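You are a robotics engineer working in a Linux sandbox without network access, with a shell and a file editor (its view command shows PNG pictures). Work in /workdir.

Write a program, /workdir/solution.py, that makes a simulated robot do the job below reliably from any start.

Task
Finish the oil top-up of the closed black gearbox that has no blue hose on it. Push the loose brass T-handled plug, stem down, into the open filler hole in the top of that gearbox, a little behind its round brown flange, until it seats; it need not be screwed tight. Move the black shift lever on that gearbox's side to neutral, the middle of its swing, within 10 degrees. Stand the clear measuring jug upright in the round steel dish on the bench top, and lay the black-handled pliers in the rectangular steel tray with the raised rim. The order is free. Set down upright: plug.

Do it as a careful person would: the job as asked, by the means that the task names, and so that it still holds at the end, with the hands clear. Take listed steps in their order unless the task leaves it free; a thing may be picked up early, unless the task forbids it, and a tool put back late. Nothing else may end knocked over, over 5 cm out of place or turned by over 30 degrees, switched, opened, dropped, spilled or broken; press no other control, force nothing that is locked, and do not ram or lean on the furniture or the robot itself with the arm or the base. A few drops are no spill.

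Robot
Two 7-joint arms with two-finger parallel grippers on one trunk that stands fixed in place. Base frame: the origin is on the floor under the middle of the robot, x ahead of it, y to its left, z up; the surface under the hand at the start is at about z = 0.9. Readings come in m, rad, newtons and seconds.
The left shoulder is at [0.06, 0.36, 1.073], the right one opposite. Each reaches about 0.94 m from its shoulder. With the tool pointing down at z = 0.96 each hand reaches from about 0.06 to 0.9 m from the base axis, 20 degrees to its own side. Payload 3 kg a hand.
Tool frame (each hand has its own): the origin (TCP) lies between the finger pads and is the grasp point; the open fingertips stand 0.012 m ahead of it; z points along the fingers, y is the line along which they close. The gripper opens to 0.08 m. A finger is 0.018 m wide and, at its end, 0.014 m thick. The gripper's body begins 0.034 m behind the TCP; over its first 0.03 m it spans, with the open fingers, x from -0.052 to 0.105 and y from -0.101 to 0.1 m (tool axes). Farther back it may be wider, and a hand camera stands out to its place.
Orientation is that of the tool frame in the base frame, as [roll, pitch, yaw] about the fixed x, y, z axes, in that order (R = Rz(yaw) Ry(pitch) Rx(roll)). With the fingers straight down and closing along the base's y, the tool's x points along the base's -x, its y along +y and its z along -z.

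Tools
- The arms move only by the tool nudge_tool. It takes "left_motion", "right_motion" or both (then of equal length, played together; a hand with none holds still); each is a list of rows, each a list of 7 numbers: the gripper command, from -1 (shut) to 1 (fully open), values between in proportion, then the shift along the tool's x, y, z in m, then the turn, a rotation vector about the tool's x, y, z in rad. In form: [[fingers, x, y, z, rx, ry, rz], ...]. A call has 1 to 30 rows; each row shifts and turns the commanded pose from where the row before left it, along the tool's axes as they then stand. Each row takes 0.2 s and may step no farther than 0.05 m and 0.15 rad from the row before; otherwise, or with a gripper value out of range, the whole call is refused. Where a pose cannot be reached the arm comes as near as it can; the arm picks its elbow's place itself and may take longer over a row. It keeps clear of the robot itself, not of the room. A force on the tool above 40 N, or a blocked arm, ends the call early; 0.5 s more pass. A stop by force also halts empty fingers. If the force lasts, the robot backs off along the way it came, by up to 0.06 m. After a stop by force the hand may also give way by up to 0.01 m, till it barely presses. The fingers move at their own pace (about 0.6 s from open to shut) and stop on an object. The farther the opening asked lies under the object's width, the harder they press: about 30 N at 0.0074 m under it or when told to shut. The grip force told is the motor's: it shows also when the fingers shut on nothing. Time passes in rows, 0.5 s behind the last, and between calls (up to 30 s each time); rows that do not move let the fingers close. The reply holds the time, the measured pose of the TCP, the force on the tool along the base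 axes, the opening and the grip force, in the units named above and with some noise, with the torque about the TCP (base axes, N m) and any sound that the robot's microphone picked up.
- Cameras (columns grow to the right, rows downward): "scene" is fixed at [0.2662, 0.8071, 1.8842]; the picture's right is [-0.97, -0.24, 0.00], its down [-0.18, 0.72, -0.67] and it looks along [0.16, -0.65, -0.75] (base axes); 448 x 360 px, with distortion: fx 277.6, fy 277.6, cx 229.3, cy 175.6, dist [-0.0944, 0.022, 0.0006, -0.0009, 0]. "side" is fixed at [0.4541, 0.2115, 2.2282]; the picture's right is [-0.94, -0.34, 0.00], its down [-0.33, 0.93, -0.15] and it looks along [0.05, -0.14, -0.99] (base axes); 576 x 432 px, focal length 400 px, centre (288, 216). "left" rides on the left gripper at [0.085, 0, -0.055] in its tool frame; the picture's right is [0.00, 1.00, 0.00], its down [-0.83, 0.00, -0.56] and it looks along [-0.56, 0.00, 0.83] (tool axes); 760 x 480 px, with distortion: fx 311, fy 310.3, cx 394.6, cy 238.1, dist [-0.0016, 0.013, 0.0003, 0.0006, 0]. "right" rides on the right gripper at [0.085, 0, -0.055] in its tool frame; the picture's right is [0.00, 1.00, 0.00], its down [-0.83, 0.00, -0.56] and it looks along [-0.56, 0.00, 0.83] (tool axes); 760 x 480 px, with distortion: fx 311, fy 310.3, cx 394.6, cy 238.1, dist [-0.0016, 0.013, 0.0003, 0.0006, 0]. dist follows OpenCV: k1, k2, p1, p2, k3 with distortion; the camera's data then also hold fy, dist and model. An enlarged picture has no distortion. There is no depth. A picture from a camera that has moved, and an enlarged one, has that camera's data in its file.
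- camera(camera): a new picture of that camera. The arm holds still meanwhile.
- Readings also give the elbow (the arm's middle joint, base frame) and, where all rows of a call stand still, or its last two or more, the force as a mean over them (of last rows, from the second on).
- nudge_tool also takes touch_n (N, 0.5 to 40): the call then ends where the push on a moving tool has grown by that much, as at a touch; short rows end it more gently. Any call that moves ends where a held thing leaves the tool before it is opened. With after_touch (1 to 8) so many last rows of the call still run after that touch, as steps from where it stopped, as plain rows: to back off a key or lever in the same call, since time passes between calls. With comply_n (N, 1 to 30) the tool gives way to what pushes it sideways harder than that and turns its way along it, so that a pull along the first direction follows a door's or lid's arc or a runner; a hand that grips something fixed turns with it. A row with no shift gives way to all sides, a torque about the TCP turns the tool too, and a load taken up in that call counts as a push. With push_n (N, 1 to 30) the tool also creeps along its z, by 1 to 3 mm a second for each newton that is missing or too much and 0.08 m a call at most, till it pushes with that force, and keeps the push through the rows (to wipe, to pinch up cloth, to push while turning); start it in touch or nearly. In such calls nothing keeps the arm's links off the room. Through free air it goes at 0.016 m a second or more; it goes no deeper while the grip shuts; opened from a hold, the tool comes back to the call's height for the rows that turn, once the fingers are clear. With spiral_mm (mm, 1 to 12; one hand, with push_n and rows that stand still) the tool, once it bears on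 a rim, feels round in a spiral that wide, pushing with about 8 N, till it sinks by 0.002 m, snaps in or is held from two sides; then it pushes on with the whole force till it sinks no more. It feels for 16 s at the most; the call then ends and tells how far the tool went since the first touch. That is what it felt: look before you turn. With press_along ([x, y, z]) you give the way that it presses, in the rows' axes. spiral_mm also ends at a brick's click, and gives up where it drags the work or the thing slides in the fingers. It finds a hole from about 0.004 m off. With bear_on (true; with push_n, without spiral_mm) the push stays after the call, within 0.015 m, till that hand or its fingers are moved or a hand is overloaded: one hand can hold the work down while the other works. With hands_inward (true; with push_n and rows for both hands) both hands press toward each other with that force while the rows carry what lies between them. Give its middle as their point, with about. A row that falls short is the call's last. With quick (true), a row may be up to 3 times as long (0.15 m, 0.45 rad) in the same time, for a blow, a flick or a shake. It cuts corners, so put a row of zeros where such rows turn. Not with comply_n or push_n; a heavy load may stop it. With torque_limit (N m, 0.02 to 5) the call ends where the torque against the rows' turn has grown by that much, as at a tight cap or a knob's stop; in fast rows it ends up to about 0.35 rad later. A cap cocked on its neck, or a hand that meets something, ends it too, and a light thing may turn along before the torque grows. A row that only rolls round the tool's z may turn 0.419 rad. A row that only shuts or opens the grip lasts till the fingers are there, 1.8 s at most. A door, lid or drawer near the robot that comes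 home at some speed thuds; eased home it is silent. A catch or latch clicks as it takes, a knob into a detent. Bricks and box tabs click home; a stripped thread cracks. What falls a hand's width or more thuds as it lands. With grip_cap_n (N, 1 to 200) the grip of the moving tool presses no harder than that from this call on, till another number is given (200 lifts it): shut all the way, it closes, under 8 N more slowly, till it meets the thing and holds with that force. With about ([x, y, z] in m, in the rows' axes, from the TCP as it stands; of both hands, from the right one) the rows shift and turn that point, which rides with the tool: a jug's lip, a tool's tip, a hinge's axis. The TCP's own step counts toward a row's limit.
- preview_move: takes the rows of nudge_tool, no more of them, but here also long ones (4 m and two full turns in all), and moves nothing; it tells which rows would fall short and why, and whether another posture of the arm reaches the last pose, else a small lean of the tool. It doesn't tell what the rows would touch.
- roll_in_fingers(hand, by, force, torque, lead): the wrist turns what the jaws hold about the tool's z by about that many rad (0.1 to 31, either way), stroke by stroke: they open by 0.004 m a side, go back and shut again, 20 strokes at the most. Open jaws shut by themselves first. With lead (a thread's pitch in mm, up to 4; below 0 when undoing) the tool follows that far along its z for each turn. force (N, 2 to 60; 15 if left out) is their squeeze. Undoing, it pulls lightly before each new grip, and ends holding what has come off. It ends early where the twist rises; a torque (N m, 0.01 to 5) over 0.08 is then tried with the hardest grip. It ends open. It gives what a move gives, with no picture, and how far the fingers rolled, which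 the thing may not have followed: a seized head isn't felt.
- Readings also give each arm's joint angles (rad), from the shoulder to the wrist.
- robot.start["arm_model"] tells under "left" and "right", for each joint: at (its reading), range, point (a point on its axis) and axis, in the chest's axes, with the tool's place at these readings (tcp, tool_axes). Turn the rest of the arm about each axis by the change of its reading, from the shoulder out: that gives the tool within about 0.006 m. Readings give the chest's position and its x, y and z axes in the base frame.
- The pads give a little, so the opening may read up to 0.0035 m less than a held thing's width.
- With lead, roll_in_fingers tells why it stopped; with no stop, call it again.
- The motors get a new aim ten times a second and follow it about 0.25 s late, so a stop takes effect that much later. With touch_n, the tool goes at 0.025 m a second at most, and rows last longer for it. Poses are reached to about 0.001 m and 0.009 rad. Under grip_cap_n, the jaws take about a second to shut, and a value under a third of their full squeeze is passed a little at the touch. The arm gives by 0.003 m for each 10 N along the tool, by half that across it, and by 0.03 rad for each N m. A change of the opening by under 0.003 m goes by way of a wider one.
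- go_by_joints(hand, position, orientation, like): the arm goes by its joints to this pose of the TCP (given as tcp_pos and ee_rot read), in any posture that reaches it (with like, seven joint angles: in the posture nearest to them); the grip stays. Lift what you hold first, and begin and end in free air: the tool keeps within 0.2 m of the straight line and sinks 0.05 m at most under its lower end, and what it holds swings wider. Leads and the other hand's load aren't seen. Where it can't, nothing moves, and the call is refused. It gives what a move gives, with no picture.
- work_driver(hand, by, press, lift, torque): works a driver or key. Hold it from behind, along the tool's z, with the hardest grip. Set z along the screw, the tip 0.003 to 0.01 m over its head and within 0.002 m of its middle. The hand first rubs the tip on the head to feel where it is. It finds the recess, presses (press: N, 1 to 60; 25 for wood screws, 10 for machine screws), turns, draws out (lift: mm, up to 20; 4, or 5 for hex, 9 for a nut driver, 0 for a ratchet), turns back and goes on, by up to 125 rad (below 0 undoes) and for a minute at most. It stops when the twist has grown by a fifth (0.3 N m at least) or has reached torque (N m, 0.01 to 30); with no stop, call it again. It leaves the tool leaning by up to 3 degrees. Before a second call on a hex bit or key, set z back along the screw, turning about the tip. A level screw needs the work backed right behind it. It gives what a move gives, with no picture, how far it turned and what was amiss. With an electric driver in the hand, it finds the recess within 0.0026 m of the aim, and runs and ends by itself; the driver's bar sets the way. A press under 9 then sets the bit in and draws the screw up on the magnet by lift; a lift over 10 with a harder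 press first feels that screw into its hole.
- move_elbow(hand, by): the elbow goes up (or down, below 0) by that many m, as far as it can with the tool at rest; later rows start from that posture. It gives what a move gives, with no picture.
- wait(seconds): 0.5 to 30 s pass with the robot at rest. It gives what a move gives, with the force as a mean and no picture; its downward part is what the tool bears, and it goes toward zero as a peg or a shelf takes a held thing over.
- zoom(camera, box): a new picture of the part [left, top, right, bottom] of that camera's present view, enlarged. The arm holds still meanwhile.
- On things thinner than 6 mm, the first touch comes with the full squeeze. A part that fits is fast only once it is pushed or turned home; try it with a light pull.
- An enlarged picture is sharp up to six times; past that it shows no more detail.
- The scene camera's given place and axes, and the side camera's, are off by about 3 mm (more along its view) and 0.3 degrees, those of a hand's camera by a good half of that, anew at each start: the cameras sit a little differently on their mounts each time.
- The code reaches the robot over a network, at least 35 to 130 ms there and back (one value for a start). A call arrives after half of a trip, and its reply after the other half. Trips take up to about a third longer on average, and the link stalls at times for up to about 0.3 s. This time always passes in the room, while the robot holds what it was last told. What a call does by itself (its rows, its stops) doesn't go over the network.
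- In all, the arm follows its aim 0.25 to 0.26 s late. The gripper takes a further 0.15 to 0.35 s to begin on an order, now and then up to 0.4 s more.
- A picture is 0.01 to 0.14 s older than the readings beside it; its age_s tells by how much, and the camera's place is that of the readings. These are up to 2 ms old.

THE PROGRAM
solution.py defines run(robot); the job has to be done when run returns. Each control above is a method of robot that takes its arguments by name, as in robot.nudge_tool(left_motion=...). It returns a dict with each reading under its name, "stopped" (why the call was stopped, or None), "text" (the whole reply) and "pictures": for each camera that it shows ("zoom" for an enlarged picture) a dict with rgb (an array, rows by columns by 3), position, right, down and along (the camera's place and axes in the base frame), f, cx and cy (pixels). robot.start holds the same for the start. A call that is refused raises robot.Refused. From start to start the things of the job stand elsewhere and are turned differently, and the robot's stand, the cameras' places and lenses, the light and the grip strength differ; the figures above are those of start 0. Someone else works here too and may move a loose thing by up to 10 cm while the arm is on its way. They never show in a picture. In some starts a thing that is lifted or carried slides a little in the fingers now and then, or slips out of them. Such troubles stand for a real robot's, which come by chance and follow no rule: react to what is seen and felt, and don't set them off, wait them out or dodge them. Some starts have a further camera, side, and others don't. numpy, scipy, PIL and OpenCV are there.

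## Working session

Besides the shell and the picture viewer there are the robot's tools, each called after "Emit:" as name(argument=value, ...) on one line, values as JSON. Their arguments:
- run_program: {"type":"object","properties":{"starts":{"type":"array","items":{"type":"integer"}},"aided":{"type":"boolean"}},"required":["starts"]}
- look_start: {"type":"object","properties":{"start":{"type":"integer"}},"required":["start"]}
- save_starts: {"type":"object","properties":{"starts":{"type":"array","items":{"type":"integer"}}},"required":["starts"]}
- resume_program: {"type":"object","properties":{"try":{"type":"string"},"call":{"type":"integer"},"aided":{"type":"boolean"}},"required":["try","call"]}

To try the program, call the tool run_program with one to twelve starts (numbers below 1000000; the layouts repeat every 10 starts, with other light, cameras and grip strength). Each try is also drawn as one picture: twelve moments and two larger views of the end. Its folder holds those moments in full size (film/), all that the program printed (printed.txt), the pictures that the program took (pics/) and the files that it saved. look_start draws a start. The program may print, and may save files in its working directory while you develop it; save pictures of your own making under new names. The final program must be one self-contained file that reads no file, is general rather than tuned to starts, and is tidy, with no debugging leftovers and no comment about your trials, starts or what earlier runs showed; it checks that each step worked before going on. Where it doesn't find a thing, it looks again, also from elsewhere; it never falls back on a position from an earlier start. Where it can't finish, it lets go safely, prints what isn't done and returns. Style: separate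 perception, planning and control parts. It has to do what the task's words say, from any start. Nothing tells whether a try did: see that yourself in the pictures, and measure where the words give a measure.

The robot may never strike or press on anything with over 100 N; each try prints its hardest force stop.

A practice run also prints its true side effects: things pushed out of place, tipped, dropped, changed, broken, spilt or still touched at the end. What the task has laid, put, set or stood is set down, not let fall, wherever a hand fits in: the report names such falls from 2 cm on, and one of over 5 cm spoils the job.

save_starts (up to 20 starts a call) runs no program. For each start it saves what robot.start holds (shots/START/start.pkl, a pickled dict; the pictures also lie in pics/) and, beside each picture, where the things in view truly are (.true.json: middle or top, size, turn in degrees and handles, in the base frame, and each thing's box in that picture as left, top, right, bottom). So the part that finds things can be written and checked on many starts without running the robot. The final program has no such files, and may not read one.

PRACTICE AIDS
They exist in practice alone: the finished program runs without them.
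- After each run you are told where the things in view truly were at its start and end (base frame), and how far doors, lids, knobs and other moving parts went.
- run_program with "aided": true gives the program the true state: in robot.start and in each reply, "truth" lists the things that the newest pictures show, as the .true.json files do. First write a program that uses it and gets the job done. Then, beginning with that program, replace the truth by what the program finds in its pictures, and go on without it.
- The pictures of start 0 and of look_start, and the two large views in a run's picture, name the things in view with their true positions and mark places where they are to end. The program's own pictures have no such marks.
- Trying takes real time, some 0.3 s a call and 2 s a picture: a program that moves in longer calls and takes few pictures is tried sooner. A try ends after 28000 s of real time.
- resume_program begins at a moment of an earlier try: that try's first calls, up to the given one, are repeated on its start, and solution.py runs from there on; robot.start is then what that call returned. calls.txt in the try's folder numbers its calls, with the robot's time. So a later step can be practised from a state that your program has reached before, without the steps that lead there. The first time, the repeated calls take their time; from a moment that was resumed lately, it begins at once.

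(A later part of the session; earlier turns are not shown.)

```bash
cd /workdir && cat src/p4.py
```

```text
# ---------------------------------------------------------------- control

# Places of the left hand (mirrored for the right) and its lean, from which the bench is searched.
# The first is also where a hand waits.
LOOKOUTS = [((0.31, 0.27, 1.37), 0.1), ((0.47, 0.2, 1.37), 0.0), ((0.25, 0.14, 1.3), 0.15), ((0.42, 0.46, 1.33), 0.1)]
LOW_STOP = {"plug": 0.035, "jug": 0.045, "pliers": 0.035}
# How far above its planned place a thing may touch down and still be inside its vessel.
REST_SLACK = 0.021
ATTEMPTS = 6


class Setback(Exception):
    """Something did not go as planned; the step has to begin again."""


class Arm:
    """One arm with its gripper and camera."""

    def __init__(self, robot, hand):
        self.robot, self.hand = robot, hand
        self.read(robot.start)
        self.aim, self.asked_opening = self.pose, 0.08
        self.lens = robot.start["pictures"][hand]
        axes = np.column_stack([self.lens[axis] for axis in ("right", "down", "along")])
        self.mount = inverse(self.pose) @ make_pose(self.lens["position"], axes)

    def call(self, control, **arguments):
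        try:
            return getattr(self.robot, control)(**arguments)
        except self.robot.Refused as refusal:
            raise Setback(f"refused: {refusal}") from refusal

    def read(self, reply):
        axes = Rotation.from_euler("xyz", reply[self.hand + "_ee_rot"]).as_matrix()
        self.pose = make_pose(reply[self.hand + "_tcp_pos"], axes)
        self.opening = float(reply[self.hand + "_gripper_width"])

    def rows(self, poses):
        fingers = float(np.clip(self.asked_opening / 0.04 - 1, -1, 1))
        steps = (inverse(a) @ b for a, b in zip(poses, poses[1:]))
        return [[fingers, *step[:3, 3].tolist(), *Rotation.from_matrix(step[:3, :3]).as_rotvec().tolist()]
                for step in steps]

    def send(self, rows, **options):
        reply = self.call("nudge_tool", **{self.hand + "_motion": rows}, **options)
        self.read(reply)
        if reply["stopped"]:
            self.aim = self.pose
        return reply["stopped"]

    def move(self, goal, step=0.04, swing=0.12, **options):
        """Go straight to a pose. With touch_n, tell whether the hand touched something on the way."""
        rows = self.rows([self.aim] + between(self.hand, self.aim, goal, step, swing))
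        for first in range(0, len(rows), 30):
            stopped = self.send(rows[first:first + 30], **options)
            if stopped and "touch_n" in options:
                return True
            if stopped:
                raise Setback(stopped)
        distance, angle = gap(self.pose, goal)
        self.aim = goal if distance < 0.006 and angle < 0.04 else self.pose
        if distance > 0.03 or angle > 0.2:
            raise Setback(f"the {self.hand} arm fell short")
        return False

    def trim(self, goal, within=0.001):
        """Take out what is left between the measured pose and the goal."""
        for _ in range(4):
            distance, angle = gap(self.pose, goal)
            if distance < within and angle < 0.01:
                break
            self.aim = self.pose
            self.move(goal, 0.01)
        if gap(self.pose, goal)[0] > 0.004:
            raise Setback(f"the {self.hand} arm fell short")
        self.aim = goal

    def stay(self, rows=1, **options):
        return self.send(self.rows([self.aim] * (rows + 1)), **options)

    def press(self, **options):
        stopped = self.stay(5, **options)
        self.aim = self.pose
        return stopped

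    def set_fingers(self, opening, squeeze=200):
        self.asked_opening = opening
        self.stay(grip_cap_n=squeeze)

    def can_follow(self, goals):
        """Whether the arm can go through these poses, by the robot's own preview."""
        poses = [self.aim]
        for goal in goals:
            poses += between(self.hand, poses[-1], goal, 0.5, 1.0)
        reply = self.call("preview_move", **{self.hand + "_motion": self.rows(poses)})
        return "every row is in reach" in reply["text"]

    def pixel_of(self, place):
        """Where the camera has a place in its picture, and how far ahead of it that is."""
        x, y, depth = carry(inverse(self.pose @ self.mount), place)
        depth = max(depth, 0.03)
        return np.array([self.lens["cx"], self.lens["cy"]]) + self.lens["f"] * np.array([x, y]) / depth, depth

    def look(self, place=None, radius=None):
        """A new view: the whole picture, or enlarged to that radius round a place."""
        if place is not None:
            pixel, depth = self.pixel_of(place)
            size = np.array(self.lens["rgb"].shape[1::-1])
            half = size / size[1] * max(radius * self.lens["f"] / depth, size[1] / 12)
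            if half[1] < 0.45 * size[1]:
                pixel = np.clip(pixel, half, size - half)
                box = [int(side) for side in (*(pixel - half), *(pixel + half))]
                return View(self.call("zoom", camera=self.hand, box=box)["pictures"]["zoom"], self.pose, self.opening)
        return View(self.call("camera", camera=self.hand)["pictures"][self.hand], self.pose, self.opening)

    def look_at(self, name, pose, extra=0.015):
        return self.look(middle_of(name, pose), SHAPES[name].radius + extra)


# A thing in a hand: the arm, the thing's name, the plan, and the tool's pose when it closed.
Load = namedtuple("Load", "arm name plan origin")


class Job:
    """The steps of the job, and what is known of the things on the bench."""

    def __init__(self, robot):
        self.arms = {hand: Arm(robot, hand) for hand in SIDES}
        self.world = {}
        self.homes = {}
        self.last_seen = {}
        self.false_places = {name: [] for name in SHAPES}
        self.failed_grips = []
        self.load = None
        self.held = None

    # ---- moving about

    def travel(self, arm, goal, touching=()):
        """Go round what is in the way, slowly when carrying something."""
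        carrying = self.load is not None and self.load.arm is arm
        world, balls = self.world, None
        if carrying:
            world, balls = without(world, self.load.name), carry_balls(self.held, LOAD_BALLS[self.load.name])
        way = route(world, arm.hand, arm.aim, goal, max(arm.opening, arm.asked_opening), touching, balls)
        if way is None:
            raise Setback(f"no free way for the {arm.hand} hand")
        for pose in way:
            if carrying:
                arm.move(pose, 0.022, 0.1)
                self.check_hold()
            else:
                arm.move(pose, 0.04, 0.13)

    def go_to_lookout(self, arm, number=0):
        place, lean = LOOKOUTS[number]
        goal = tool_down(np.multiply(place, [1, SIDES[arm.hand], 1]), 0, lean)
        if max(gap(arm.aim, goal)) > 0.02:
            self.travel(arm, goal)

    def work_with(self, hand):
        """The arm of this hand, once the other is out of its way."""
        for arm in self.arms.values():
            if arm.hand != hand:
                self.go_to_lookout(arm)
        return self.arms[hand]

    # ---- looking

    def look_out(self, number):
        """Both hands' views from one of the lookouts."""
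        for arm in sorted(self.arms.values(), key=lambda arm: SIDES[arm.hand] * arm.pose[1, 3]):
            self.go_to_lookout(arm, number)
            if arm.opening < 0.07:
                arm.set_fingers(0.08)
        return [arm.look() for arm in self.arms.values()]

    def search(self, names):
        """Look over the bench, from one lookout after another, till the named things are clearly seen."""
        views, fits = [], {name: [] for name in names if name not in self.world}
        for number in range(len(LOOKOUTS)):
            unsure = [name for name in fits if not any(is_sure(name, found) for found in fits[name])]
            if not unsure:
                return
            views = self.look_out(number) + views[:2]
            for name in unsure:
                fits[name] += [self.look_closer(name, guess, views[:2])
                               for guess in likely_places(name, views, self.world, self.last_seen.get(name))]
                self.note(name, fits[name])

    def look_closer(self, name, guess, views, reach=0.015):
        """The fit near a likely place, enlarged by the camera that has it best in view.

        It counts for less far from the last known place, and each time that its place has proved false.
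        """
        def in_view(view):
            spots = middle_of(name, guess) + np.insert(arc(SHAPES[name].radius)[::6], 2, 0, axis=1)
            return sample(view.free, view.project(spots)[None]).mean() - 0.3 * np.linalg.norm(spots[0] - view.eye)

        arm, _ = max(zip(self.arms.values(), views), key=lambda pair: in_view(pair[1]))
        pose, score = find_near(name, arm.look_at(name, guess, reach + 0.005), self.world, guess, reach)
        doubts = [way_gone(name, pose, false) < 0.03 for false in self.false_places[name]]
        doubts.append(way_gone(name, pose, self.last_seen.get(name, pose)) > 0.2 and name != "plug")
        return Fit(pose, score * 0.87 ** sum(doubts))

    def note(self, name, fits):
        """Note a thing's pose by the best of the fits. False if none is good enough."""
        good = [found for found in fits if found.score >= SHAPES[name].least_score]
        if good:
            self.world[name] = best_of(good).pose
        return bool(good)

    def miss(self, name):
        """Forget a thing that is not where it was thought to be."""
        self.false_places[name].append(self.world.pop(name))
        raise Setback(f"no {name} where expected")

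    def follow(self, name, view, reach=0.12):
        """Note a thing's pose anew from one view. Where the thing is expected, a poorer fit will do."""
        if not self.note(name, [find_near(name, view, self.world, self.world[name], reach, trust=1.4)]):
            self.miss(name)

    def need(self, *names):
        """Look for whatever is not known, and make sure that the named things are."""
        self.search(THINGS)
        for name in names:
            if name not in self.world:
                raise Setback(f"no {name} found")

    def has_stayed(self, name):
        """False if a thing that was put in its vessel, or the vessel, is now clearly seen elsewhere."""
        views = self.look_out(0)
        for thing in (DESTINATIONS[name], name):
            found = self.look_closer(thing, self.world[thing], views, 0.11)
            if is_sure(thing, found) and way_gone(thing, self.world[thing], found.pose) > 0.02:
                self.world[thing] = found.pose
        return is_done(name, self.world)

    # ---- taking

    def choose(self, name, planner):
        """The planner's best plan for a thing that the arm's joints allow, or None."""
        for plan in planner(self.world, name, self.failed_grips)[:8]:
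            take, put = (pose @ plan.grip.tool for pose in (self.world[name], plan.goal))
            stops = [backed(take, HOVER[name]), take, backed(take, HOVER[name]), raised(put, HOVER[name]), put]
            arm = self.work_with(plan.hand)
            way = route(self.world, plan.hand, arm.aim, stops[0], plan.grip.opening)
            if way is not None and arm.can_follow(stops):
                return plan
        return None

    def come_down(self, arm, name, grip):
        """Lower the open fingers round a thing, looking at each stop. False if it has moved."""
        planned = self.world[name]
        arm.asked_opening = grip.opening
        self.travel(arm, high_stop(self.world, arm.hand, planned @ grip.tool, grip.opening, touchable(self.world, name)))
        views = [arm.look_at(name, planned, 0.1)]
        self.follow(name, views[0])
        if way_gone(name, planned, self.world[name]) > 0.02 or gap(planned, self.world[name])[1] > 0.3:
            return False
        arm.move(backed(self.world[name] @ grip.tool, LOW_STOP[name]), 0.02)
        views.append(arm.look_at(name, self.world[name]))
        rise = 0.002 if "gearbox" in touchable(self.world, name) else 0
        pose = fit_resting(name, views, self.world[name], rise).pose
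        if not is_at(name, views[-1], pose):
            arm.move(backed(arm.aim, HOVER[name] - LOW_STOP[name]), 0.02)
            return False
        self.world[name], tool = pose, pose @ grip.tool
        arm.trim(backed(tool, LOW_STOP[name]), 0.0015)
        arm.move(tool, 0.005, touch_n=3)
        if not is_at(name, arm.look_at(name, pose), pose):
            arm.move(backed(arm.aim, HOVER[name]), 0.012)
            return False
        if gap(arm.pose, tool)[0] > 0.006:
            self.failed_grips.append(tool)
            raise Setback(f"the hand met something on its way to the {name}")
        return True

    def close_on(self, arm, name, plan, squeeze):
        arm.set_fingers(0, squeeze)
        if arm.opening > plan.grip.widest - 0.002:
            arm.stay(5)
        if not plan.grip.narrowest < arm.opening < plan.grip.widest:
            self.failed_grips.append(arm.aim)
            raise Setback(f"the fingers did not close on the {name}")
        self.load = Load(arm, name, plan, arm.pose)
        self.held = inverse(arm.pose) @ self.world[name]
        self.homes.setdefault(name, self.world[name])

    def take(self, name, planner, squeeze=200):
        """Close a hand on a thing, planning anew whenever it has moved. False if the planner finds no way."""
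        for _ in range(8):
            plan = self.choose(name, planner)
            if plan is None:
                return False
            arm = self.work_with(plan.hand)
            if self.come_down(arm, name, plan.grip):
                self.close_on(arm, name, plan, squeeze)
                return True
        raise Setback(f"no steady sight of the {name}")

    def take_for_goal(self, name):
        """Take a thing by a grip that leads to its goal; if need be, first stand it up or bring it within reach."""
        for _ in range(ATTEMPTS):
            if self.take(name, plans_to_goal):
                return self.load.arm
            if name == "plug" and self.take(name, plans_to_stand, squeeze=4):
                self.stand_plug_up()
            elif self.take(name, partial(plans_to_put_aside, home=self.homes.get(name, self.world[name]))):
                self.lift()
                self.set_down(self.load.plan.goal @ self.load.plan.grip.tool)
            else:
                break
        raise Setback(f"no way to take the {name}")

    def lift(self):
        arm = self.load.arm
        arm.move(backed(arm.aim, HOVER[self.load.name]), 0.012)
        self.check_hold()

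    def check_hold(self):
        arm, name, plan, _ = self.load
        self.last_seen[name] = arm.pose @ self.held
        if arm.opening < plan.grip.narrowest:
            self.load = None
            raise Setback(f"the {name} slipped out of the fingers")

    # ---- putting down

    def goal_tool(self):
        """The tool's pose at which the held thing is at its goal."""
        arm, name, plan, _ = self.load
        grip = plan.grip._replace(tool=inverse(self.held))
        plans = goal_plans(self.world, name, arm.hand, grip, arm.aim, goals_for(name, self.world))
        for tool in (plan.goal @ grip.tool for plan in plans[:8]):
            if arm.can_follow([raised(tool, HOVER[name]), tool]):
                return tool
        raise Setback(f"the {DESTINATIONS[name]} is out of reach with the {name} held this way")

    def set_down(self, tool):
        """Carry the held thing to about this pose of the tool, and lower it till it touches."""
        arm, name = self.load[:2]
        self.travel(arm, raised(tool, HOVER[name]), list(DESTINATIONS.values()))
        arm.move(raised(tool, -0.012), 0.005, touch_n=3)
        self.release()

    def release(self):
        """Open the fingers, draw them back and look where the thing has come to rest. Give that view."""
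        arm, name, plan, _ = self.load
        tool, self.world[name], self.load = arm.aim, arm.pose @ self.held, None
        arm.set_fingers(plan.grip.opening)
        arm.move(backed(tool, LOW_STOP[name]), 0.012)
        arm.move(high_stop(self.world, arm.hand, tool, arm.opening, [name]))
        view = arm.look_at(name, self.world[name], 0.04)
        self.follow(name, view, 0.04)
        return view

    def leave_at_goal(self):
        name = self.load.name
        view = self.release()
        if name != "plug":
            self.follow(DESTINATIONS[name], view, 0.03)
        if not is_done(name, self.world):
            raise Setback(f"the {name} did not stay at the goal")

    def let_go(self):
        """After a setback: put a held thing back where it was taken, or else straight down, and free the hands."""
        with suppress(Setback):
            if self.load:
                self.check_hold()
                self.failed_grips.append(self.load.origin)
                self.set_down(self.load.origin)
        if self.load:
            arm = self.load.arm
            with suppress(Setback):
                arm.move(raised(arm.aim, BENCH - arm.aim[2, 3]), 0.005, touch_n=3)
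            with suppress(Setback):
                self.release()
        for arm in self.arms.values():
            if arm.aim[2, 3] < LOOKOUTS[0][0][2] - 0.1 or not arm.asked_opening:
                with suppress(Setback):
                    arm.set_fingers(max(arm.asked_opening, arm.opening + 0.015, 0.025))
                    arm.move(backed(arm.aim, 0.045), 0.005, touch_n=8)

    # ---- the steps

    def shift_lever(self):
        """Close the fingers on the lever from both sides, which swings it upright into neutral."""
        self.need("gearbox")
        arm = self.work_with("right")
        arm.asked_opening = 0.07
        for _ in range(ATTEMPTS):
            gearbox = self.world["gearbox"]
            self.travel(arm, gearbox @ tool_down(LEVER_SHAFT + [0, -0.05, 0.1], math.pi / 2))
            lever, angle = lever_pose(arm.look(carry(gearbox, LEVER_SHAFT + UP * 0.015), 0.045), gearbox)
            if lever.score < SHAPES["lever"].least_score:
                self.miss("gearbox")
            if abs(angle) < math.radians(5):
                return
            shaft = make_pose(lever.pose[:3, 3], gearbox[:3, :3])
            tool = shaft @ tool_down([0, -0.002, 0.029], math.pi / 2)
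            arm.move(raised(tool, 0.035), 0.02)
            arm.trim(raised(tool, 0.03))
            if not arm.move(tool, 0.005, touch_n=5):
                for opening in (0.04, 0.025, 0.0):
                    arm.set_fingers(opening, 15)
                arm.set_fingers(0.07)
            arm.move(raised(arm.aim, 0.05), 0.02)
        raise Setback("the shift lever does not go to neutral")

    def hover_over(self, vessel):
        """Carry the held thing to above its vessel, following that if it has moved. Give the tool's goal."""
        arm, name = self.load[:2]
        tool = self.goal_tool()
        for _ in range(ATTEMPTS):
            self.travel(arm, raised(tool, HOVER[name]))
            self.follow(vessel, arm.look())
            planned, tool = tool, self.goal_tool()
            distance, angle = gap(planned, tool)
            if distance < 0.015 and angle < 0.1:
                arm.trim(raised(tool, HOVER[name]), 0.003)
                return tool
        raise Setback(f"no steady sight of the {vessel}")

    def move_into(self, name):
        """Stand the jug in the dish, or lay the pliers in the tray."""
        vessel = DESTINATIONS[name]
        self.need(vessel, name)
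        arm = self.take_for_goal(name)
        self.lift()
        tool = self.hover_over(vessel)
        touched = arm.move(raised(tool, -0.01), 0.005, touch_n=3)
        self.check_hold()
        if not touched or arm.pose[2, 3] > tool[2, 3] + REST_SLACK:
            self.lift()
            raise Setback(f"the {name} did not come to rest in the {vessel}")
        self.leave_at_goal()

    def stand_plug_up(self):
        """Lift the plug, held lightly by the ends of its bar, so that it swings stem down, and stand it there."""
        arm = self.load.arm
        arm.move(raised(arm.aim, 0.036), 0.004)
        arm.stay(4, grip_cap_n=1)
        self.check_hold()
        lying = arm.pose @ self.held
        hanging = hanging_pose(arm.look_at("plug", lying, 0.02), lying)
        arm.move(raised(arm.aim, -0.03), 0.003, touch_n=1.5)
        foot = -BAR_HEIGHT * hanging[:3, 2]
        arm.move(shifted(arm.aim, [foot[0], foot[1], -0.001]), 0.002)
        bar = carry(arm.pose @ self.held, UP * BAR_HEIGHT)
        self.held = inverse(arm.pose) @ standing(*bar[:2], yaw_of(lying))
        self.release()

    def find_filler(self, arm):
        """Measure the filler hole from two heights, by the camera that also sees the held plug."""
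        views = []
        for height in (HOVER["plug"], 0.03):
            self.travel(arm, raised(self.goal_tool(), height), ["gearbox"] if views else [])
            views.append(arm.look_at("filler", self.world["gearbox"]))
            self.check_hold()
            if not self.note("gearbox", [filler_pose(views, self.world["gearbox"])]):
                self.miss("gearbox")

    def is_fast(self, arm):
        """Try the held plug with a light pull. If it holds, press it home once more."""
        arm.press(push_n=1)
        fast = arm.move(raised(arm.aim, 0.005), 0.001, touch_n=4)
        if fast:
            arm.press(push_n=12)
            arm.press(push_n=1)
        self.check_hold()
        return fast

    def push_in(self, arm):
        """Push the held plug down into the hole; if it rests on the ring, feel round for the hole."""
        self.held = plug_in_hand(arm.look_at("plug", arm.pose @ self.held, 0.005), arm.pose, self.held)
        seated = self.goal_tool()
        self.travel(arm, raised(seated, 0.025), ["gearbox"])
        if not arm.move(raised(seated, 0.012), 0.005, touch_n=4):
            arm.trim(raised(seated, 0.01), 0.0007)
        for feeling in ({}, {"spiral_mm": 4}):
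            if arm.move(raised(seated, -0.01), 0.002, touch_n=4):
                arm.press(push_n=12, **feeling)
                if self.is_fast(arm):
                    return
        raise Setback("the plug did not go into the filler hole")

    def seat_plug(self):
        self.need("gearbox", "plug")
        arm = self.take_for_goal("plug")
        if not (is_done("plug", self.world) and self.is_fast(arm)):
            self.lift()
            self.find_filler(arm)
            self.push_in(arm)
        self.leave_at_goal()

    def attempt(self, thing, step):
        """Carry out a step, beginning again after each setback. Tell whether it is done."""
        for _ in range(ATTEMPTS):
            try:
                step()
                return True
            except Setback as setback:
                print(f"{thing}: {setback}")
                self.let_go()
                self.world.pop(thing, None)
        return False


def run(robot):
    job = Job(robot)
    steps = {
        "gearbox": (job.shift_lever, "the shift lever is not in neutral"),
        "jug": (partial(job.move_into, "jug"), "the jug does not stand in the dish"),
        "pliers": (partial(job.move_into, "pliers"), "the pliers do not lie in the tray"),
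        "plug": (job.seat_plug, "the plug is not seated in the filler hole"),
    }
    done = {thing: job.attempt(thing, step) for thing, (step, _) in steps.items()}
    for thing in ("jug", "pliers"):
        with suppress(Setback):
            if done[thing] and not job.has_stayed(thing):
                done[thing] = job.attempt(thing, steps[thing][0])
    for arm in job.arms.values():
        with suppress(Setback):
            job.go_to_lookout(arm)
    for thing, (_, complaint) in steps.items():
        if not done[thing]:
            print("Not done:", complaint)
```

```bash
cd /workdir && cat src/p1.py src/p2.py
```

```text
# ---------------------------------------------------------------- shapes of the things
# Each shape has its origin on the bench under the thing, with z up.

def path(corners, z=None, spacing=0.003):
    """An edge as rows of point and direction, along a line of corners."""
    corners = np.asarray(corners, float)
    if z is not None:
        corners = np.column_stack([corners, np.full(len(corners), z)])
    run = np.append(0, np.cumsum(np.linalg.norm(np.diff(corners, axis=0), axis=1)))
    count = max(2, round(run[-1] / spacing))
    marks = (np.arange(count) + 0.5) * run[-1] / count
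    before, points, after = (np.column_stack([np.interp(marks + side, run, c) for c in corners.T])
                             for side in (-spacing / 4, 0, spacing / 4))
    return np.hstack([points, (after - before) / np.linalg.norm(after - before, axis=1)[:, None]])


def arc(radius, start=0.0, end=2 * math.pi, middle=(0, 0)):
    angles = np.linspace(start, end, 73)
    return np.column_stack([np.cos(angles), np.sin(angles)]) * radius + middle


def rounded_box(length, width, radius):
    signs = [(1, 1), (-1, 1), (-1, -1), (1, -1)]
    corners = [arc(radius, k * math.pi / 2, (k + 1) * math.pi / 2,
                   (sx * (length / 2 - radius), sy * (width / 2 - radius))) for k, (sx, sy) in enumerate(signs)]
    return np.vstack(corners + [corners[0][:1]])


def prism(corners, bottom, top):
    return np.vstack([np.insert(corners, 2, z, axis=1) for z in (bottom, top)])


def beside(line, offset):
    along = np.gradient(line, axis=0)
    return line + offset * along[:, ::-1] * [-1, 1] / np.linalg.norm(along, axis=1)[:, None]


# The gearbox: origin under the filler hole, x away from the flange.
RING_TOP, HOLE_FLOOR = 0.294, 0.289
FLANGE_MIDDLE, FLANGE_RADIUS = np.array([-0.1, -0.0365, 0.212]), 0.058
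FILLER_EDGES = np.vstack([path(arc(radius), RING_TOP, 0.0015) for radius in (0.0167, 0.0092)])
NAME_PLATE = [(-0.013, -0.095), (-0.013, -0.041), (-0.004, -0.041), (0.002, -0.046), (0.011, -0.05),
              (0.011, -0.095), (-0.013, -0.095)]
FLANGE_EDGE = path(np.insert(arc(FLANGE_RADIUS), 0, 0, axis=1) + FLANGE_MIDDLE, spacing=0.005)
GEARBOX_EDGES = np.vstack([path(NAME_PLATE, 0.287), FILLER_EDGES[::3], FLANGE_EDGE])

# The lever: origin on its shaft at the plate's outer face, z along the lever, turning about y.
LEVER_SHAFT = np.array([-0.006, -0.1205, 0.266])
LEVER_EDGES = np.vstack([
    path([(-0.0087, 0, -0.009), (-0.0087, 0, 0.035), (0.0087, 0, 0.035), (0.0087, 0, -0.009)], spacing=0.002),
    path(np.insert(arc(0.0038, middle=(0, 0.028)), 1, -0.014, axis=1), spacing=0.001),
    path(np.insert(arc(0.0065), 1, -0.0065, axis=1), spacing=0.002),
    *(path([(side, 0, 0.028), (side, -0.014, 0.028)], spacing=0.001) for side in (-0.0038, 0.0038))])

# The plug: origin under the stem, x along the T-bar. Its parts are convex.
BAR_HEIGHT, BAR_END, BAR_RADIUS = 0.0333, 0.0218, 0.0037
PLUG_MIDDLE = np.array([0, 0, 0.017])
PLUG_PARTS = [
    prism(arc(0.0078)[:-1:3], 0.0004, 0.0075),
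    prism(arc(0.0132)[:-1:12], 0.0075, 0.0155),
    prism(arc(0.0038)[:-1:6], 0.0155, BAR_HEIGHT),
    np.vstack([np.roll(prism(arc(BAR_RADIUS * math.cos(a))[:-1:6], -end, end), 1, axis=1)
               for a in (0, 0.5, 1.0, 1.5) for end in [BAR_END - BAR_RADIUS * (1 - math.sin(a))]]) + UP * BAR_HEIGHT]
# It rests on its stem, on its side with the bar level, or on its side and one end of the bar.
PLUG_RESTS = [shifted(rest, -UP * carry(rest, np.vstack(PLUG_PARTS))[:, 2].min())
              for tilt, roll in ((0, 0), (113, 0), (73, 60), (73, -60))
              for rest in [make_pose(0, turn([math.radians(tilt), 0, 0]) @ turn(UP * math.radians(roll)))]]

# The jug: x towards the handle.
JUG_HEIGHT, JUG_RIM = 0.145, 0.0598
JUG_SPOUT = np.array([(-0.07, 0.007), (-0.072, 0), (-0.07, -0.007)])
JUG_EDGES = np.vstack([
    path(np.vstack([JUG_SPOUT[1:], arc(JUG_RIM, -2.4, 2.4), JUG_SPOUT[:2]]), JUG_HEIGHT),
    path(arc(0.0495), 0.002, 0.005), path(arc(0.0405), 0.001, 0.015),
    *(path([(0.06, side), (0.092, side)], 0.13, 0.002) for side in (-0.0107, 0.0107))])

DISH_RIM, DISH_FLOOR = 0.041, 0.014
DISH_EDGES = np.vstack([path(arc(0.074), DISH_RIM), path(arc(0.0625), DISH_FLOOR, 0.008)])

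# The tray: x along its length.
TRAY_RIM, TRAY_FLOOR = 0.018, (0.22, 0.16)
TRAY_EDGES = np.vstack([path(rounded_box(0.24, 0.18, 0.012), TRAY_RIM, 0.004),
                        path(rounded_box(*TRAY_FLOOR, 0.008), 0.002, 0.012)])

# The pliers: x from the jaws to the handles' ends. The crosswise strokes beyond the ends count
# against things whose arms run on.
PLIERS_HANDLES = np.array([
    [(-0.027, 0.0101), (0.0, 0.02), (0.02, 0.0251), (0.04, 0.0278), (0.06, 0.0278), (0.078, 0.0258)],
    [(-0.025, -0.0072), (0.0, -0.0161), (0.02, -0.0225), (0.04, -0.0265), (0.06, -0.027), (0.079, -0.0246)]])
PLIERS_HEAD = [[(-0.0625, 0.0062), (-0.091, -0.001)], [(-0.0617, -0.0125), (-0.092, -0.012)],
               [(-0.043, 0.006), (-0.028, 0.012)], [(-0.043, -0.006), (-0.026, -0.009)]]
PLIERS_EDGES = np.vstack([
    *(path(beside(handle, side), 0.007) for handle in PLIERS_HANDLES for side in (-0.0046, 0.0046)),
    *(path(line, 0.004, 0.002) for line in PLIERS_HEAD), path(arc(0.0089, middle=(-0.05, -0.0007)), 0.008, 0.0015),
    *(path(handle[-1] + [(x, -0.008), (x, 0.008)], 0.007, 0.004) for handle in PLIERS_HANDLES
      for x in np.arange(0.008, 0.025, 0.004))])

# Edges; the point to look at and the radius round it; the turn after which the thing looks the
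# same again; the least score at which it counts as seen.
Shape = namedtuple("Shape", "edges middle radius period least_score")
SHAPES = {
    "gearbox": Shape(GEARBOX_EDGES, (-0.04, -0.04, 0.26), 0.1, 2 * math.pi, 0.45),
    "filler": Shape(FILLER_EDGES, (0, 0, RING_TOP), 0.02, 0, 0.4),
    "lever": Shape(LEVER_EDGES, (0, 0, 0.015), 0.035, 0, 0.4),
    "plug": Shape(None, PLUG_MIDDLE, 0.03, 2 * math.pi, 0.68),
    "jug": Shape(JUG_EDGES, (0, 0, 0.1), 0.11, 2 * math.pi, 0.55),
    "dish": Shape(DISH_EDGES, (0, 0, 0.03), 0.08, 0, 0.65),
    "tray": Shape(TRAY_EDGES, (0, 0, 0.01), 0.15, math.pi, 0.65),
    "pliers": Shape(PLIERS_EDGES, (-0.01, 0, 0.007), 0.1, 2 * math.pi, 0.52),
}

# Boxes (lowest and highest corner) that hold each thing, to keep clear of.
BOXES = {
    "gearbox": [((-0.118, -0.095, 0.154), (-0.08, 0.022, 0.27)), ((-0.08, -0.11, 0.1), (0.22, 0.05, 0.29)),
                ((0.025, -0.135, 0.1), (0.22, 0.075, 0.33)), ((-0.055, -0.115, 0), (0.14, 0.04, 0.1)),
                ((-0.02, -0.175, 0), (0.04, -0.11, 0.09)), ((0.07, -0.215, 0.236), (0.096, 0.195, 0.26))],
    "jug": [((-0.065, -0.055, 0), (0.055, 0.055, JUG_HEIGHT)), ((0.055, -0.01, 0.025), (0.103, 0.01, 0.138))],
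    "dish": [((-0.07, -0.07, 0), (0.07, 0.07, DISH_RIM))],
    "tray": [((-0.12, -0.09, 0), (0.12, -0.082, TRAY_RIM)), ((-0.12, 0.082, 0), (0.12, 0.09, TRAY_RIM)),
             ((-0.12, -0.09, 0), (-0.112, 0.09, TRAY_RIM)), ((0.112, -0.09, 0), (0.12, 0.09, TRAY_RIM))],
    "plug": [((-BAR_END, -0.012, 0), (BAR_END, 0.012, 0.037))],
    "pliers": [((-0.1, -0.032, 0), (0.08, 0.032, 0.012))],
}


# ---------------------------------------------------------------- perception

Fit = namedtuple("Fit", "pose score")


class View:
    """A hand camera's picture without distortion, and the part of it that the fingers leave free."""

    def __init__(self, picture, tool, opening):
        self.f, self.middle = float(picture["f"]), np.array([picture["cx"], picture["cy"]], float)
        self.eye = np.asarray(picture["position"], float)
        self.axes = np.array([picture["right"], picture["down"], picture["along"]], float)
        self.rgb = np.ascontiguousarray(picture["rgb"])
        self.free = np.ones(self.rgb.shape[:2], np.float32)
        if picture.get("dist") is not None:
            given, square = (np.array([[self.f, 0, self.middle[0]], [0, fy, self.middle[1]], [0, 0, 1]])
                             for fy in (picture.get("fy", self.f), self.f))
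            table = cv2.initUndistortRectifyMap(given, np.asarray(picture["dist"], float), None, square,
                                                self.rgb.shape[1::-1], cv2.CV_32FC1)
            self.rgb = cv2.remap(self.rgb, *table, cv2.INTER_LINEAR, borderMode=cv2.BORDER_REPLICATE)
            self.free = cv2.remap(self.free, *table, cv2.INTER_NEAREST)
        self.free = cv2.erode(self.free, np.ones((9, 9)), borderValue=0)
        for side in (-1, 1):
            finger = [(x, side * (opening / 2 + y), z) for x in (-0.009, 0.009)
                      for y, z in ((0, 0.01), (0.015, 0.01), (0.03, -0.035), (0, -0.035))]
            paint_hull(self.free, self.project(carry(tool, finger)), 0)
        self.fields = {}

    def depth(self, points):
        return (points - self.eye) @ self.axes[2]

    def project(self, points):
        local = (points - self.eye) @ self.axes.T
        return self.middle + self.f * local[..., :2] / np.maximum(local[..., 2:], 1e-3)

    def on_level(self, pixel, height):
        """Where a pixel's ray meets a level plane, or None."""
        ray = np.append((pixel - self.middle) / self.f, 1) @ self.axes
        if ray[2] < -0.1 and height < self.eye[2]:
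            return self.eye + ray * (height - self.eye[2]) / ray[2]
        return None

    def edge_field(self, blur):
        level = int(np.clip(round(2 * math.log2(blur)), 0, 8))
        if level not in self.fields:
            self.fields[level] = edge_directions(self.rgb, 2 ** (level / 2), self.free)
        return self.fields[level]

    def from_above(self, grid, height):
        """The edge field of a level plane as if seen from straight above, and its free part."""
        pixels = self.project(np.dstack([grid, np.full(grid.shape[:2], height)]))
        free = sample(self.free, pixels)
        field = edge_directions(sample(self.rgb, pixels, cv2.BORDER_REPLICATE), 1.2, free)
        return field[..., 0] + 1j * field[..., 1], free

    @cached_property
    def brass(self):
        """Per pixel, from 0 to 1, how much its colour is that of brass."""
        red, green, blue = np.moveaxis(cv2.GaussianBlur(self.rgb.astype(np.float32), (0, 0), 0.7), 2, 0)
        yellow = (green - blue) / (green + blue + 20)
        reddish = (red - green) / (red + green + 20)
        return np.clip((yellow - 0.35 * np.maximum(reddish, 0.05) - 0.075) / 0.09, 0, 1)


def sample(image, pixels, border=cv2.BORDER_CONSTANT):
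    return cv2.remap(image, np.ascontiguousarray(pixels, np.float32), None, cv2.INTER_LINEAR, borderMode=border)


def paint_hull(image, pixels, value):
    cv2.fillConvexPoly(image, cv2.convexHull(np.clip(pixels * 16, -1e6, 1e6).astype(np.int32)), value, shift=4)


def edge_directions(rgb, blur, free):
    """Per pixel, the doubled direction across the edge there; its length says how clear the edge is."""
    smooth = cv2.GaussianBlur(np.log(rgb.astype(np.float32) + 10), (0, 0), blur)
    gx, gy = (cv2.Sobel(smooth, cv2.CV_32F, *order) * (blur / 8) for order in ((1, 0), (0, 1)))
    field = np.dstack([(gx * gx - gy * gy).mean(axis=2), (2 * gx * gy).mean(axis=2)])
    strength = np.hypot(field[..., 0], field[..., 1])
    around = cv2.GaussianBlur(strength, (0, 0), 2 * blur) + 0.012 ** 2
    return field * (free / (around + strength / 3))[..., None]


def carry_all(poses, points):
    return points @ poses[:, :3, :3].transpose(0, 2, 1) + poses[:, None, :3, 3]


def edge_score(views, edges, poses, grain):
    """How well the edges lie on those in the views, for each of many poses."""
    points = carry_all(poses, edges[:, :3])
    onward = carry_all(poses, edges[:, :3] + 1e-4 * edges[:, 3:])
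    total, seen = np.zeros(len(poses)), np.zeros(len(poses))
    for view in views:
        pixels = view.project(points)
        dx, dy = np.moveaxis(view.project(onward) - pixels, -1, 0)
        field = sample(view.edge_field(grain * view.f / max(view.depth(points[0]).mean(), 0.05)), pixels)
        match = field[..., 0] * (dy * dy - dx * dx) - field[..., 1] * 2 * dx * dy
        total += (match / (dx * dx + dy * dy + 1e-12)).mean(axis=1)
        seen += sample(view.free, pixels).mean(axis=1)
    return total / np.maximum(seen, 0.35 + 0.25 * len(views))


class BrassPatch:
    """The brass patches of a view that come near one place, to compare with the plug's silhouette."""

    def __init__(self, view, place, radius=0.042, side=160):
        self.view = view
        self.scale = side * max(view.depth(place), 0.05) / (2 * radius * view.f)
        self.corner = view.project(place) - side / 2 / self.scale
        pixels = np.dstack(np.meshgrid(np.arange(side), np.arange(side))) / self.scale + self.corner
        brass = cv2.morphologyEx(sample(view.brass, pixels), cv2.MORPH_CLOSE, np.ones((3, 3)))
        _, labels = cv2.connectedComponents((brass > 0.1).astype(np.uint8))
        central = slice(side * 3 // 10, side * 7 // 10)
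        self.brass = brass * np.isin(labels, labels[central, central])
        self.free = np.maximum(sample(view.free, pixels), self.brass)
        self.amount = float(self.brass.sum())

    def overlap(self, poses):
        """Shared area over joint area, for each of many poses of the plug."""
        scores = []
        for parts in zip(*((self.view.project(carry_all(poses, part)) - self.corner) * self.scale
                           for part in PLUG_PARTS)):
            drawn = np.zeros(self.brass.shape, np.uint8)
            for part in parts:
                paint_hull(drawn, part, 1)
            inside = drawn.view(bool)
            shared = self.brass[inside].sum()
            scores.append(shared / (self.free[inside].sum() + self.amount - shared + 1))
        return np.array(scores)


def middle_of(name, pose):
    return carry(pose, SHAPES[name].middle)


def matcher(name, views, near):
    """A function that scores many poses of a thing near the given one, at a coarser or finer grain."""
    if name != "plug":
        return lambda poses, grain=0.001: edge_score(views, SHAPES[name].edges, poses, grain)
    patches = [BrassPatch(view, middle_of(name, near)) for view in views]
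    return lambda poses, grain=None: sum(patch.overlap(poses) for patch in patches) / len(patches)


def varied(pose, frame, steps):
    """The pose after each of the steps: three shifts and three turns, in the given frame."""
    steps = np.asarray(steps, float)
    moves = np.tile(np.eye(4), (len(steps), 1, 1))
    moves[:, :3, 3], moves[:, :3, :3] = steps[:, :3], turn(steps[:, 3:])
    return frame @ moves @ inverse(frame) @ pose


def fit(name, views, pose, spread, frame=None, grains=(0.002, 0.001)):
    """The best pose near the given one, by sampling ever more narrowly round the best samples."""
    score = matcher(name, views, pose)
    frame = make_pose(middle_of(name, pose)) if frame is None else frame
    chance = np.random.default_rng(0)
    for stage, grain in enumerate(grains):
        mean, cover = np.zeros(6), np.diag(np.square(np.multiply(spread, 0.4 ** stage)))
        for _ in range(5):
            steps = chance.multivariate_normal(mean, cover, 80, method="eigh")
            steps[0] = mean
            best = steps[np.argsort(-score(varied(pose, frame, steps), grain))[:10]]
            cover = 0.25 * cover + 0.75 * (best - mean).T @ (best - mean) / len(best)
            mean = best.mean(axis=0)
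        pose = varied(pose, frame, [mean])[0]
    return Fit(pose, float(score(pose[None], grains[-1])[0]))


def best_of(fits):
    return max(fits, key=lambda found: found.score)


def fit_level(name, views, pose, rise=0.0):
    """Fit a thing that keeps its tilt."""
    return fit(name, views, pose, [0.002, 0.002, rise, 0, 0, 0.06 if SHAPES[name].period else 0])


def fit_resting(name, views, pose, rise=0.0):
    """Fit a thing that rests level on its floor, unless it clearly lies or leans on something."""
    level = fit_level(name, views, pose, rise)
    if name not in DESTINATIONS:
        return level
    sight = views[-1].eye - middle_of(name, level.pose)
    free = best_of(fit(name, views, shifted(level.pose, sight * height / sight[2]), [0.004] * 3 + [0.1] * 3,
                       grains=(0.004, 0.002, 0.001)) for height in (0, 0.01, 0.02))
    distance, angle = gap(free.pose, level.pose)
    return free if free.score > level.score + 0.12 and (distance > 0.008 or angle > 0.06) else level


def edge_places(name, views, middle, reach, floor, count=5, cell=0.002):
    """Likely standing poses of a thing within an area, by correlation of its level edges."""
    shape = SHAPES[name]
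    level = shape.edges[np.abs(shape.edges[:, 5]) < 1e-6]
    radius = np.linalg.norm(level[:, :2], axis=1).max()
    sizes = [fft.next_fast_len(int(2 * (r + radius) / cell) + 8) for r in reach]
    grid = np.dstack(np.meshgrid(*(m + (np.arange(n) - n // 2) * cell for m, n in zip(middle, sizes))))
    layers = []
    for z in np.unique(level[:, 2].round(4)):
        fields, free = zip(*(view.from_above(grid, floor + z) for view in views))
        spectrum = fft.fft2((sum(fields) / np.maximum(sum(free), 1)).astype(np.complex64))
        layers.append((level[np.abs(level[:, 2] - z) < 1e-4], spectrum))
    best, best_yaw = np.full(grid.shape[:2], -np.inf), np.zeros(grid.shape[:2])
    for yaw in np.arange(0, shape.period + 1e-6, 2.5 * cell / radius):
        product = 0
        for edges, spectrum in layers:
            points, along = ((edges[:, k] + 1j * edges[:, k + 1]) * np.exp(1j * yaw) for k in (0, 3))
            stencil = np.zeros(spectrum.shape, np.complex64)
            np.add.at(stencil, tuple(np.rint(part / cell).astype(int) for part in (points.imag, points.real)),
                      -along ** 2)
            product = product + spectrum * fft.fft2(stencil).conj()
        scores = fft.ifft2(product).real
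        best_yaw[scores > best] = yaw
        best = np.maximum(best, scores)
    best[(np.abs(grid - middle) > reach).any(axis=2)] = -np.inf
    places = []
    for _ in range(count):
        index = np.unravel_index(np.argmax(best), best.shape)
        places.append(standing(*grid[index], best_yaw[index], floor))
        best[np.linalg.norm(grid - grid[index], axis=2) < radius / 4] = -np.inf
    return places


def brass_places(views, middle, reach, floor):
    """Likely resting poses of the plug within an area, at brass patches of its size."""
    places, spots = [], []
    for view in views:
        _, _, stats, centres = cv2.connectedComponentsWithStats((view.brass > 0.6).astype(np.uint8))
        for area, centre in zip(stats[1:, cv2.CC_STAT_AREA], centres[1:]):
            spot = view.on_level(centre, floor + 0.014)
            if spot is None or (np.abs(spot[:2] - middle) > reach).any():
                continue
            if not 2.5e-4 < area * (view.depth(spot) / view.f) ** 2 < 1.8e-3:
                continue
            if any(np.linalg.norm(spot - other) < 0.02 for other in spots):
                continue
            spots.append(spot)
            for rest in PLUG_RESTS:
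                poses = np.array([standing(0, 0, yaw, floor) @ rest for yaw in np.arange(24) * math.pi / 12])
                for pose in poses:
                    height = middle_of("plug", pose)[2]
                    pose[:3, 3] += view.on_level(centre, height) - middle_of("plug", pose)
                places.append(poses[np.argmax(matcher("plug", [view], poses[0])(poses))])
    return places


def floor_under(world, place):
    """The height of the surface on which a thing at this place would rest."""
    if "gearbox" in world:
        x, y, _ = carry(inverse(world["gearbox"]), place)
        if -0.05 < x < 0.22 and -0.11 < y < 0.05:
            return BENCH + HOLE_FLOOR
    if "dish" in world and np.linalg.norm(place[:2] - world["dish"][:2, 3]) < 0.045:
        return BENCH + DISH_FLOOR
    return BENCH


def sightings(name, views, world, middle, reach):
    """Fits of a thing within an area, on each surface that it may rest on, the best first."""
    floors = {"plug": (0, DISH_FLOOR, HOLE_FLOOR), "jug": (0, DISH_FLOOR)}.get(name, (0,))
    fits = []
    for floor in np.add(BENCH, floors):
        places = (brass_places(views, middle, reach, floor) if name == "plug"
                  else edge_places(name, views, middle, reach, floor))
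        fits += [fit_level(name, views, pose) for pose in places
                 if len(floors) == 1 or abs(floor_under(world, middle_of(name, pose)) - floor) < 1e-6]
    return sorted(fits, key=lambda found: -found.score)


def likely_places(name, views, world, last_seen):
    """The poses worth a closer look: the best on the whole bench, and the best near the last known place."""
    fits = sightings(name, views, world, BENCH_MIDDLE, BENCH_REACH)[:4]
    fits = [found for found in fits if found.score > max(0.5 * SHAPES[name].least_score, 0.7 * fits[0].score)]
    if last_seen is not None:
        fits += sightings(name, views, world, last_seen[:2, 3], (0.12, 0.12))[:2]
    return [found.pose for found in fits]


def find_near(name, view, world, guess, reach, trust=1.0):
    """The best fit of a thing within reach of the guess. The score of a fit at the guess is multiplied by trust."""
    def weighed(found):
        return Fit(found.pose, found.score * (trust if way_gone(name, guess, found.pose) < 0.012 else 1))

    fits = sightings(name, [view], world, guess[:2, 3], (reach + 0.02 * (name == "plug"),) * 2)
    pose = best_of(map(weighed, fits + [fit_level(name, [view], guess)])).pose
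    if name in ("plug", "tray"):
        pose = min(pose, pose @ standing(0, 0, math.pi, 0), key=lambda twin: gap(twin, guess)[1])
    return weighed(fit_resting(name, [view], pose))


def plug_in_hand(view, tool, held):
    """The held plug's pose in the tool's frame. It may have slid down; a swing must fit clearly better than none."""
    slid = fit("plug", [view], tool @ held, [0, 0.0015, 0.003, 0, 0, 0], tool)
    poses = varied(slid.pose, tool, [(x, 0, z, 0, swing, 0) for x in np.arange(-0.008, 0.009, 0.002)
                                     for z in np.arange(-0.008, 0.009, 0.002) for swing in np.arange(-0.7, 0.71, 0.1)])
    guess = poses[np.argmax(matcher("plug", [view], slid.pose)(poses))]
    swung = fit("plug", [view], guess, [0.002, 0.0003, 0.002, 0, 0.04, 0], tool)
    best = swung if swung.score > slid.score + 0.07 else slid
    return inverse(tool) @ best.pose if best.score >= SHAPES["plug"].least_score else held


def lever_pose(view, gearbox):
    """The fit of the shift lever, and its angle from neutral."""
    shaft = gearbox @ make_pose(LEVER_SHAFT)
    poses = varied(shaft, shaft, [(x, y, 0, 0, angle, 0) for x in np.arange(-0.006, 0.007, 0.002)
                                  for y in np.arange(-0.006, 0.007, 0.002) for angle in np.arange(-0.65, 0.66, 0.05)])
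    guess = poses[np.argmax(matcher("lever", [view], shaft)(poses, 0.001))]
    found = fit("lever", [view], guess, [0.001, 0.001, 0, 0, 0.04, 0], shaft, (0.001, 0.0005))
    along = gearbox[:3, :3].T @ found.pose[:3, 2]
    return found, math.atan2(along[0], along[2])


def hanging_pose(view, lying):
    """The pose of the plug once it has swung down about its bar."""
    bar = lying @ make_pose([0, 0, BAR_HEIGHT])
    poses = varied(lying, bar, [(0, 0, 0, angle, 0, 0) for angle in np.arange(-2.6, 2.6, 0.05)])
    return poses[np.argmax(matcher("plug", [view], bar @ make_pose(-PLUG_MIDDLE))(poses))]


def filler_pose(views, gearbox):
    """The gearbox's pose as set by its filler ring."""
    shifts = np.arange(-0.012, 0.0121, 0.001)
    poses = varied(gearbox, np.eye(4), [(x, y, 0, 0, 0, 0) for x in shifts for y in shifts])
    guess = poses[np.argmax(matcher("filler", views, gearbox)(poses, 0.0007))]
    return fit("filler", views, guess, [0.001, 0.001, 0, 0, 0, 0], grains=(0.0008, 0.0005, 0.0004))


def is_at(name, view, pose):
    """Whether a view shows the thing at this pose."""
    found = fit_level(name, [view], pose)
    return found.score > 0.7 * SHAPES[name].least_score and way_gone(name, pose, found.pose) < 0.006


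def is_sure(name, found):
    return found.score > SHAPES[name].least_score + 0.1


def way_gone(name, before, after):
    return np.linalg.norm(middle_of(name, after) - middle_of(name, before))
```

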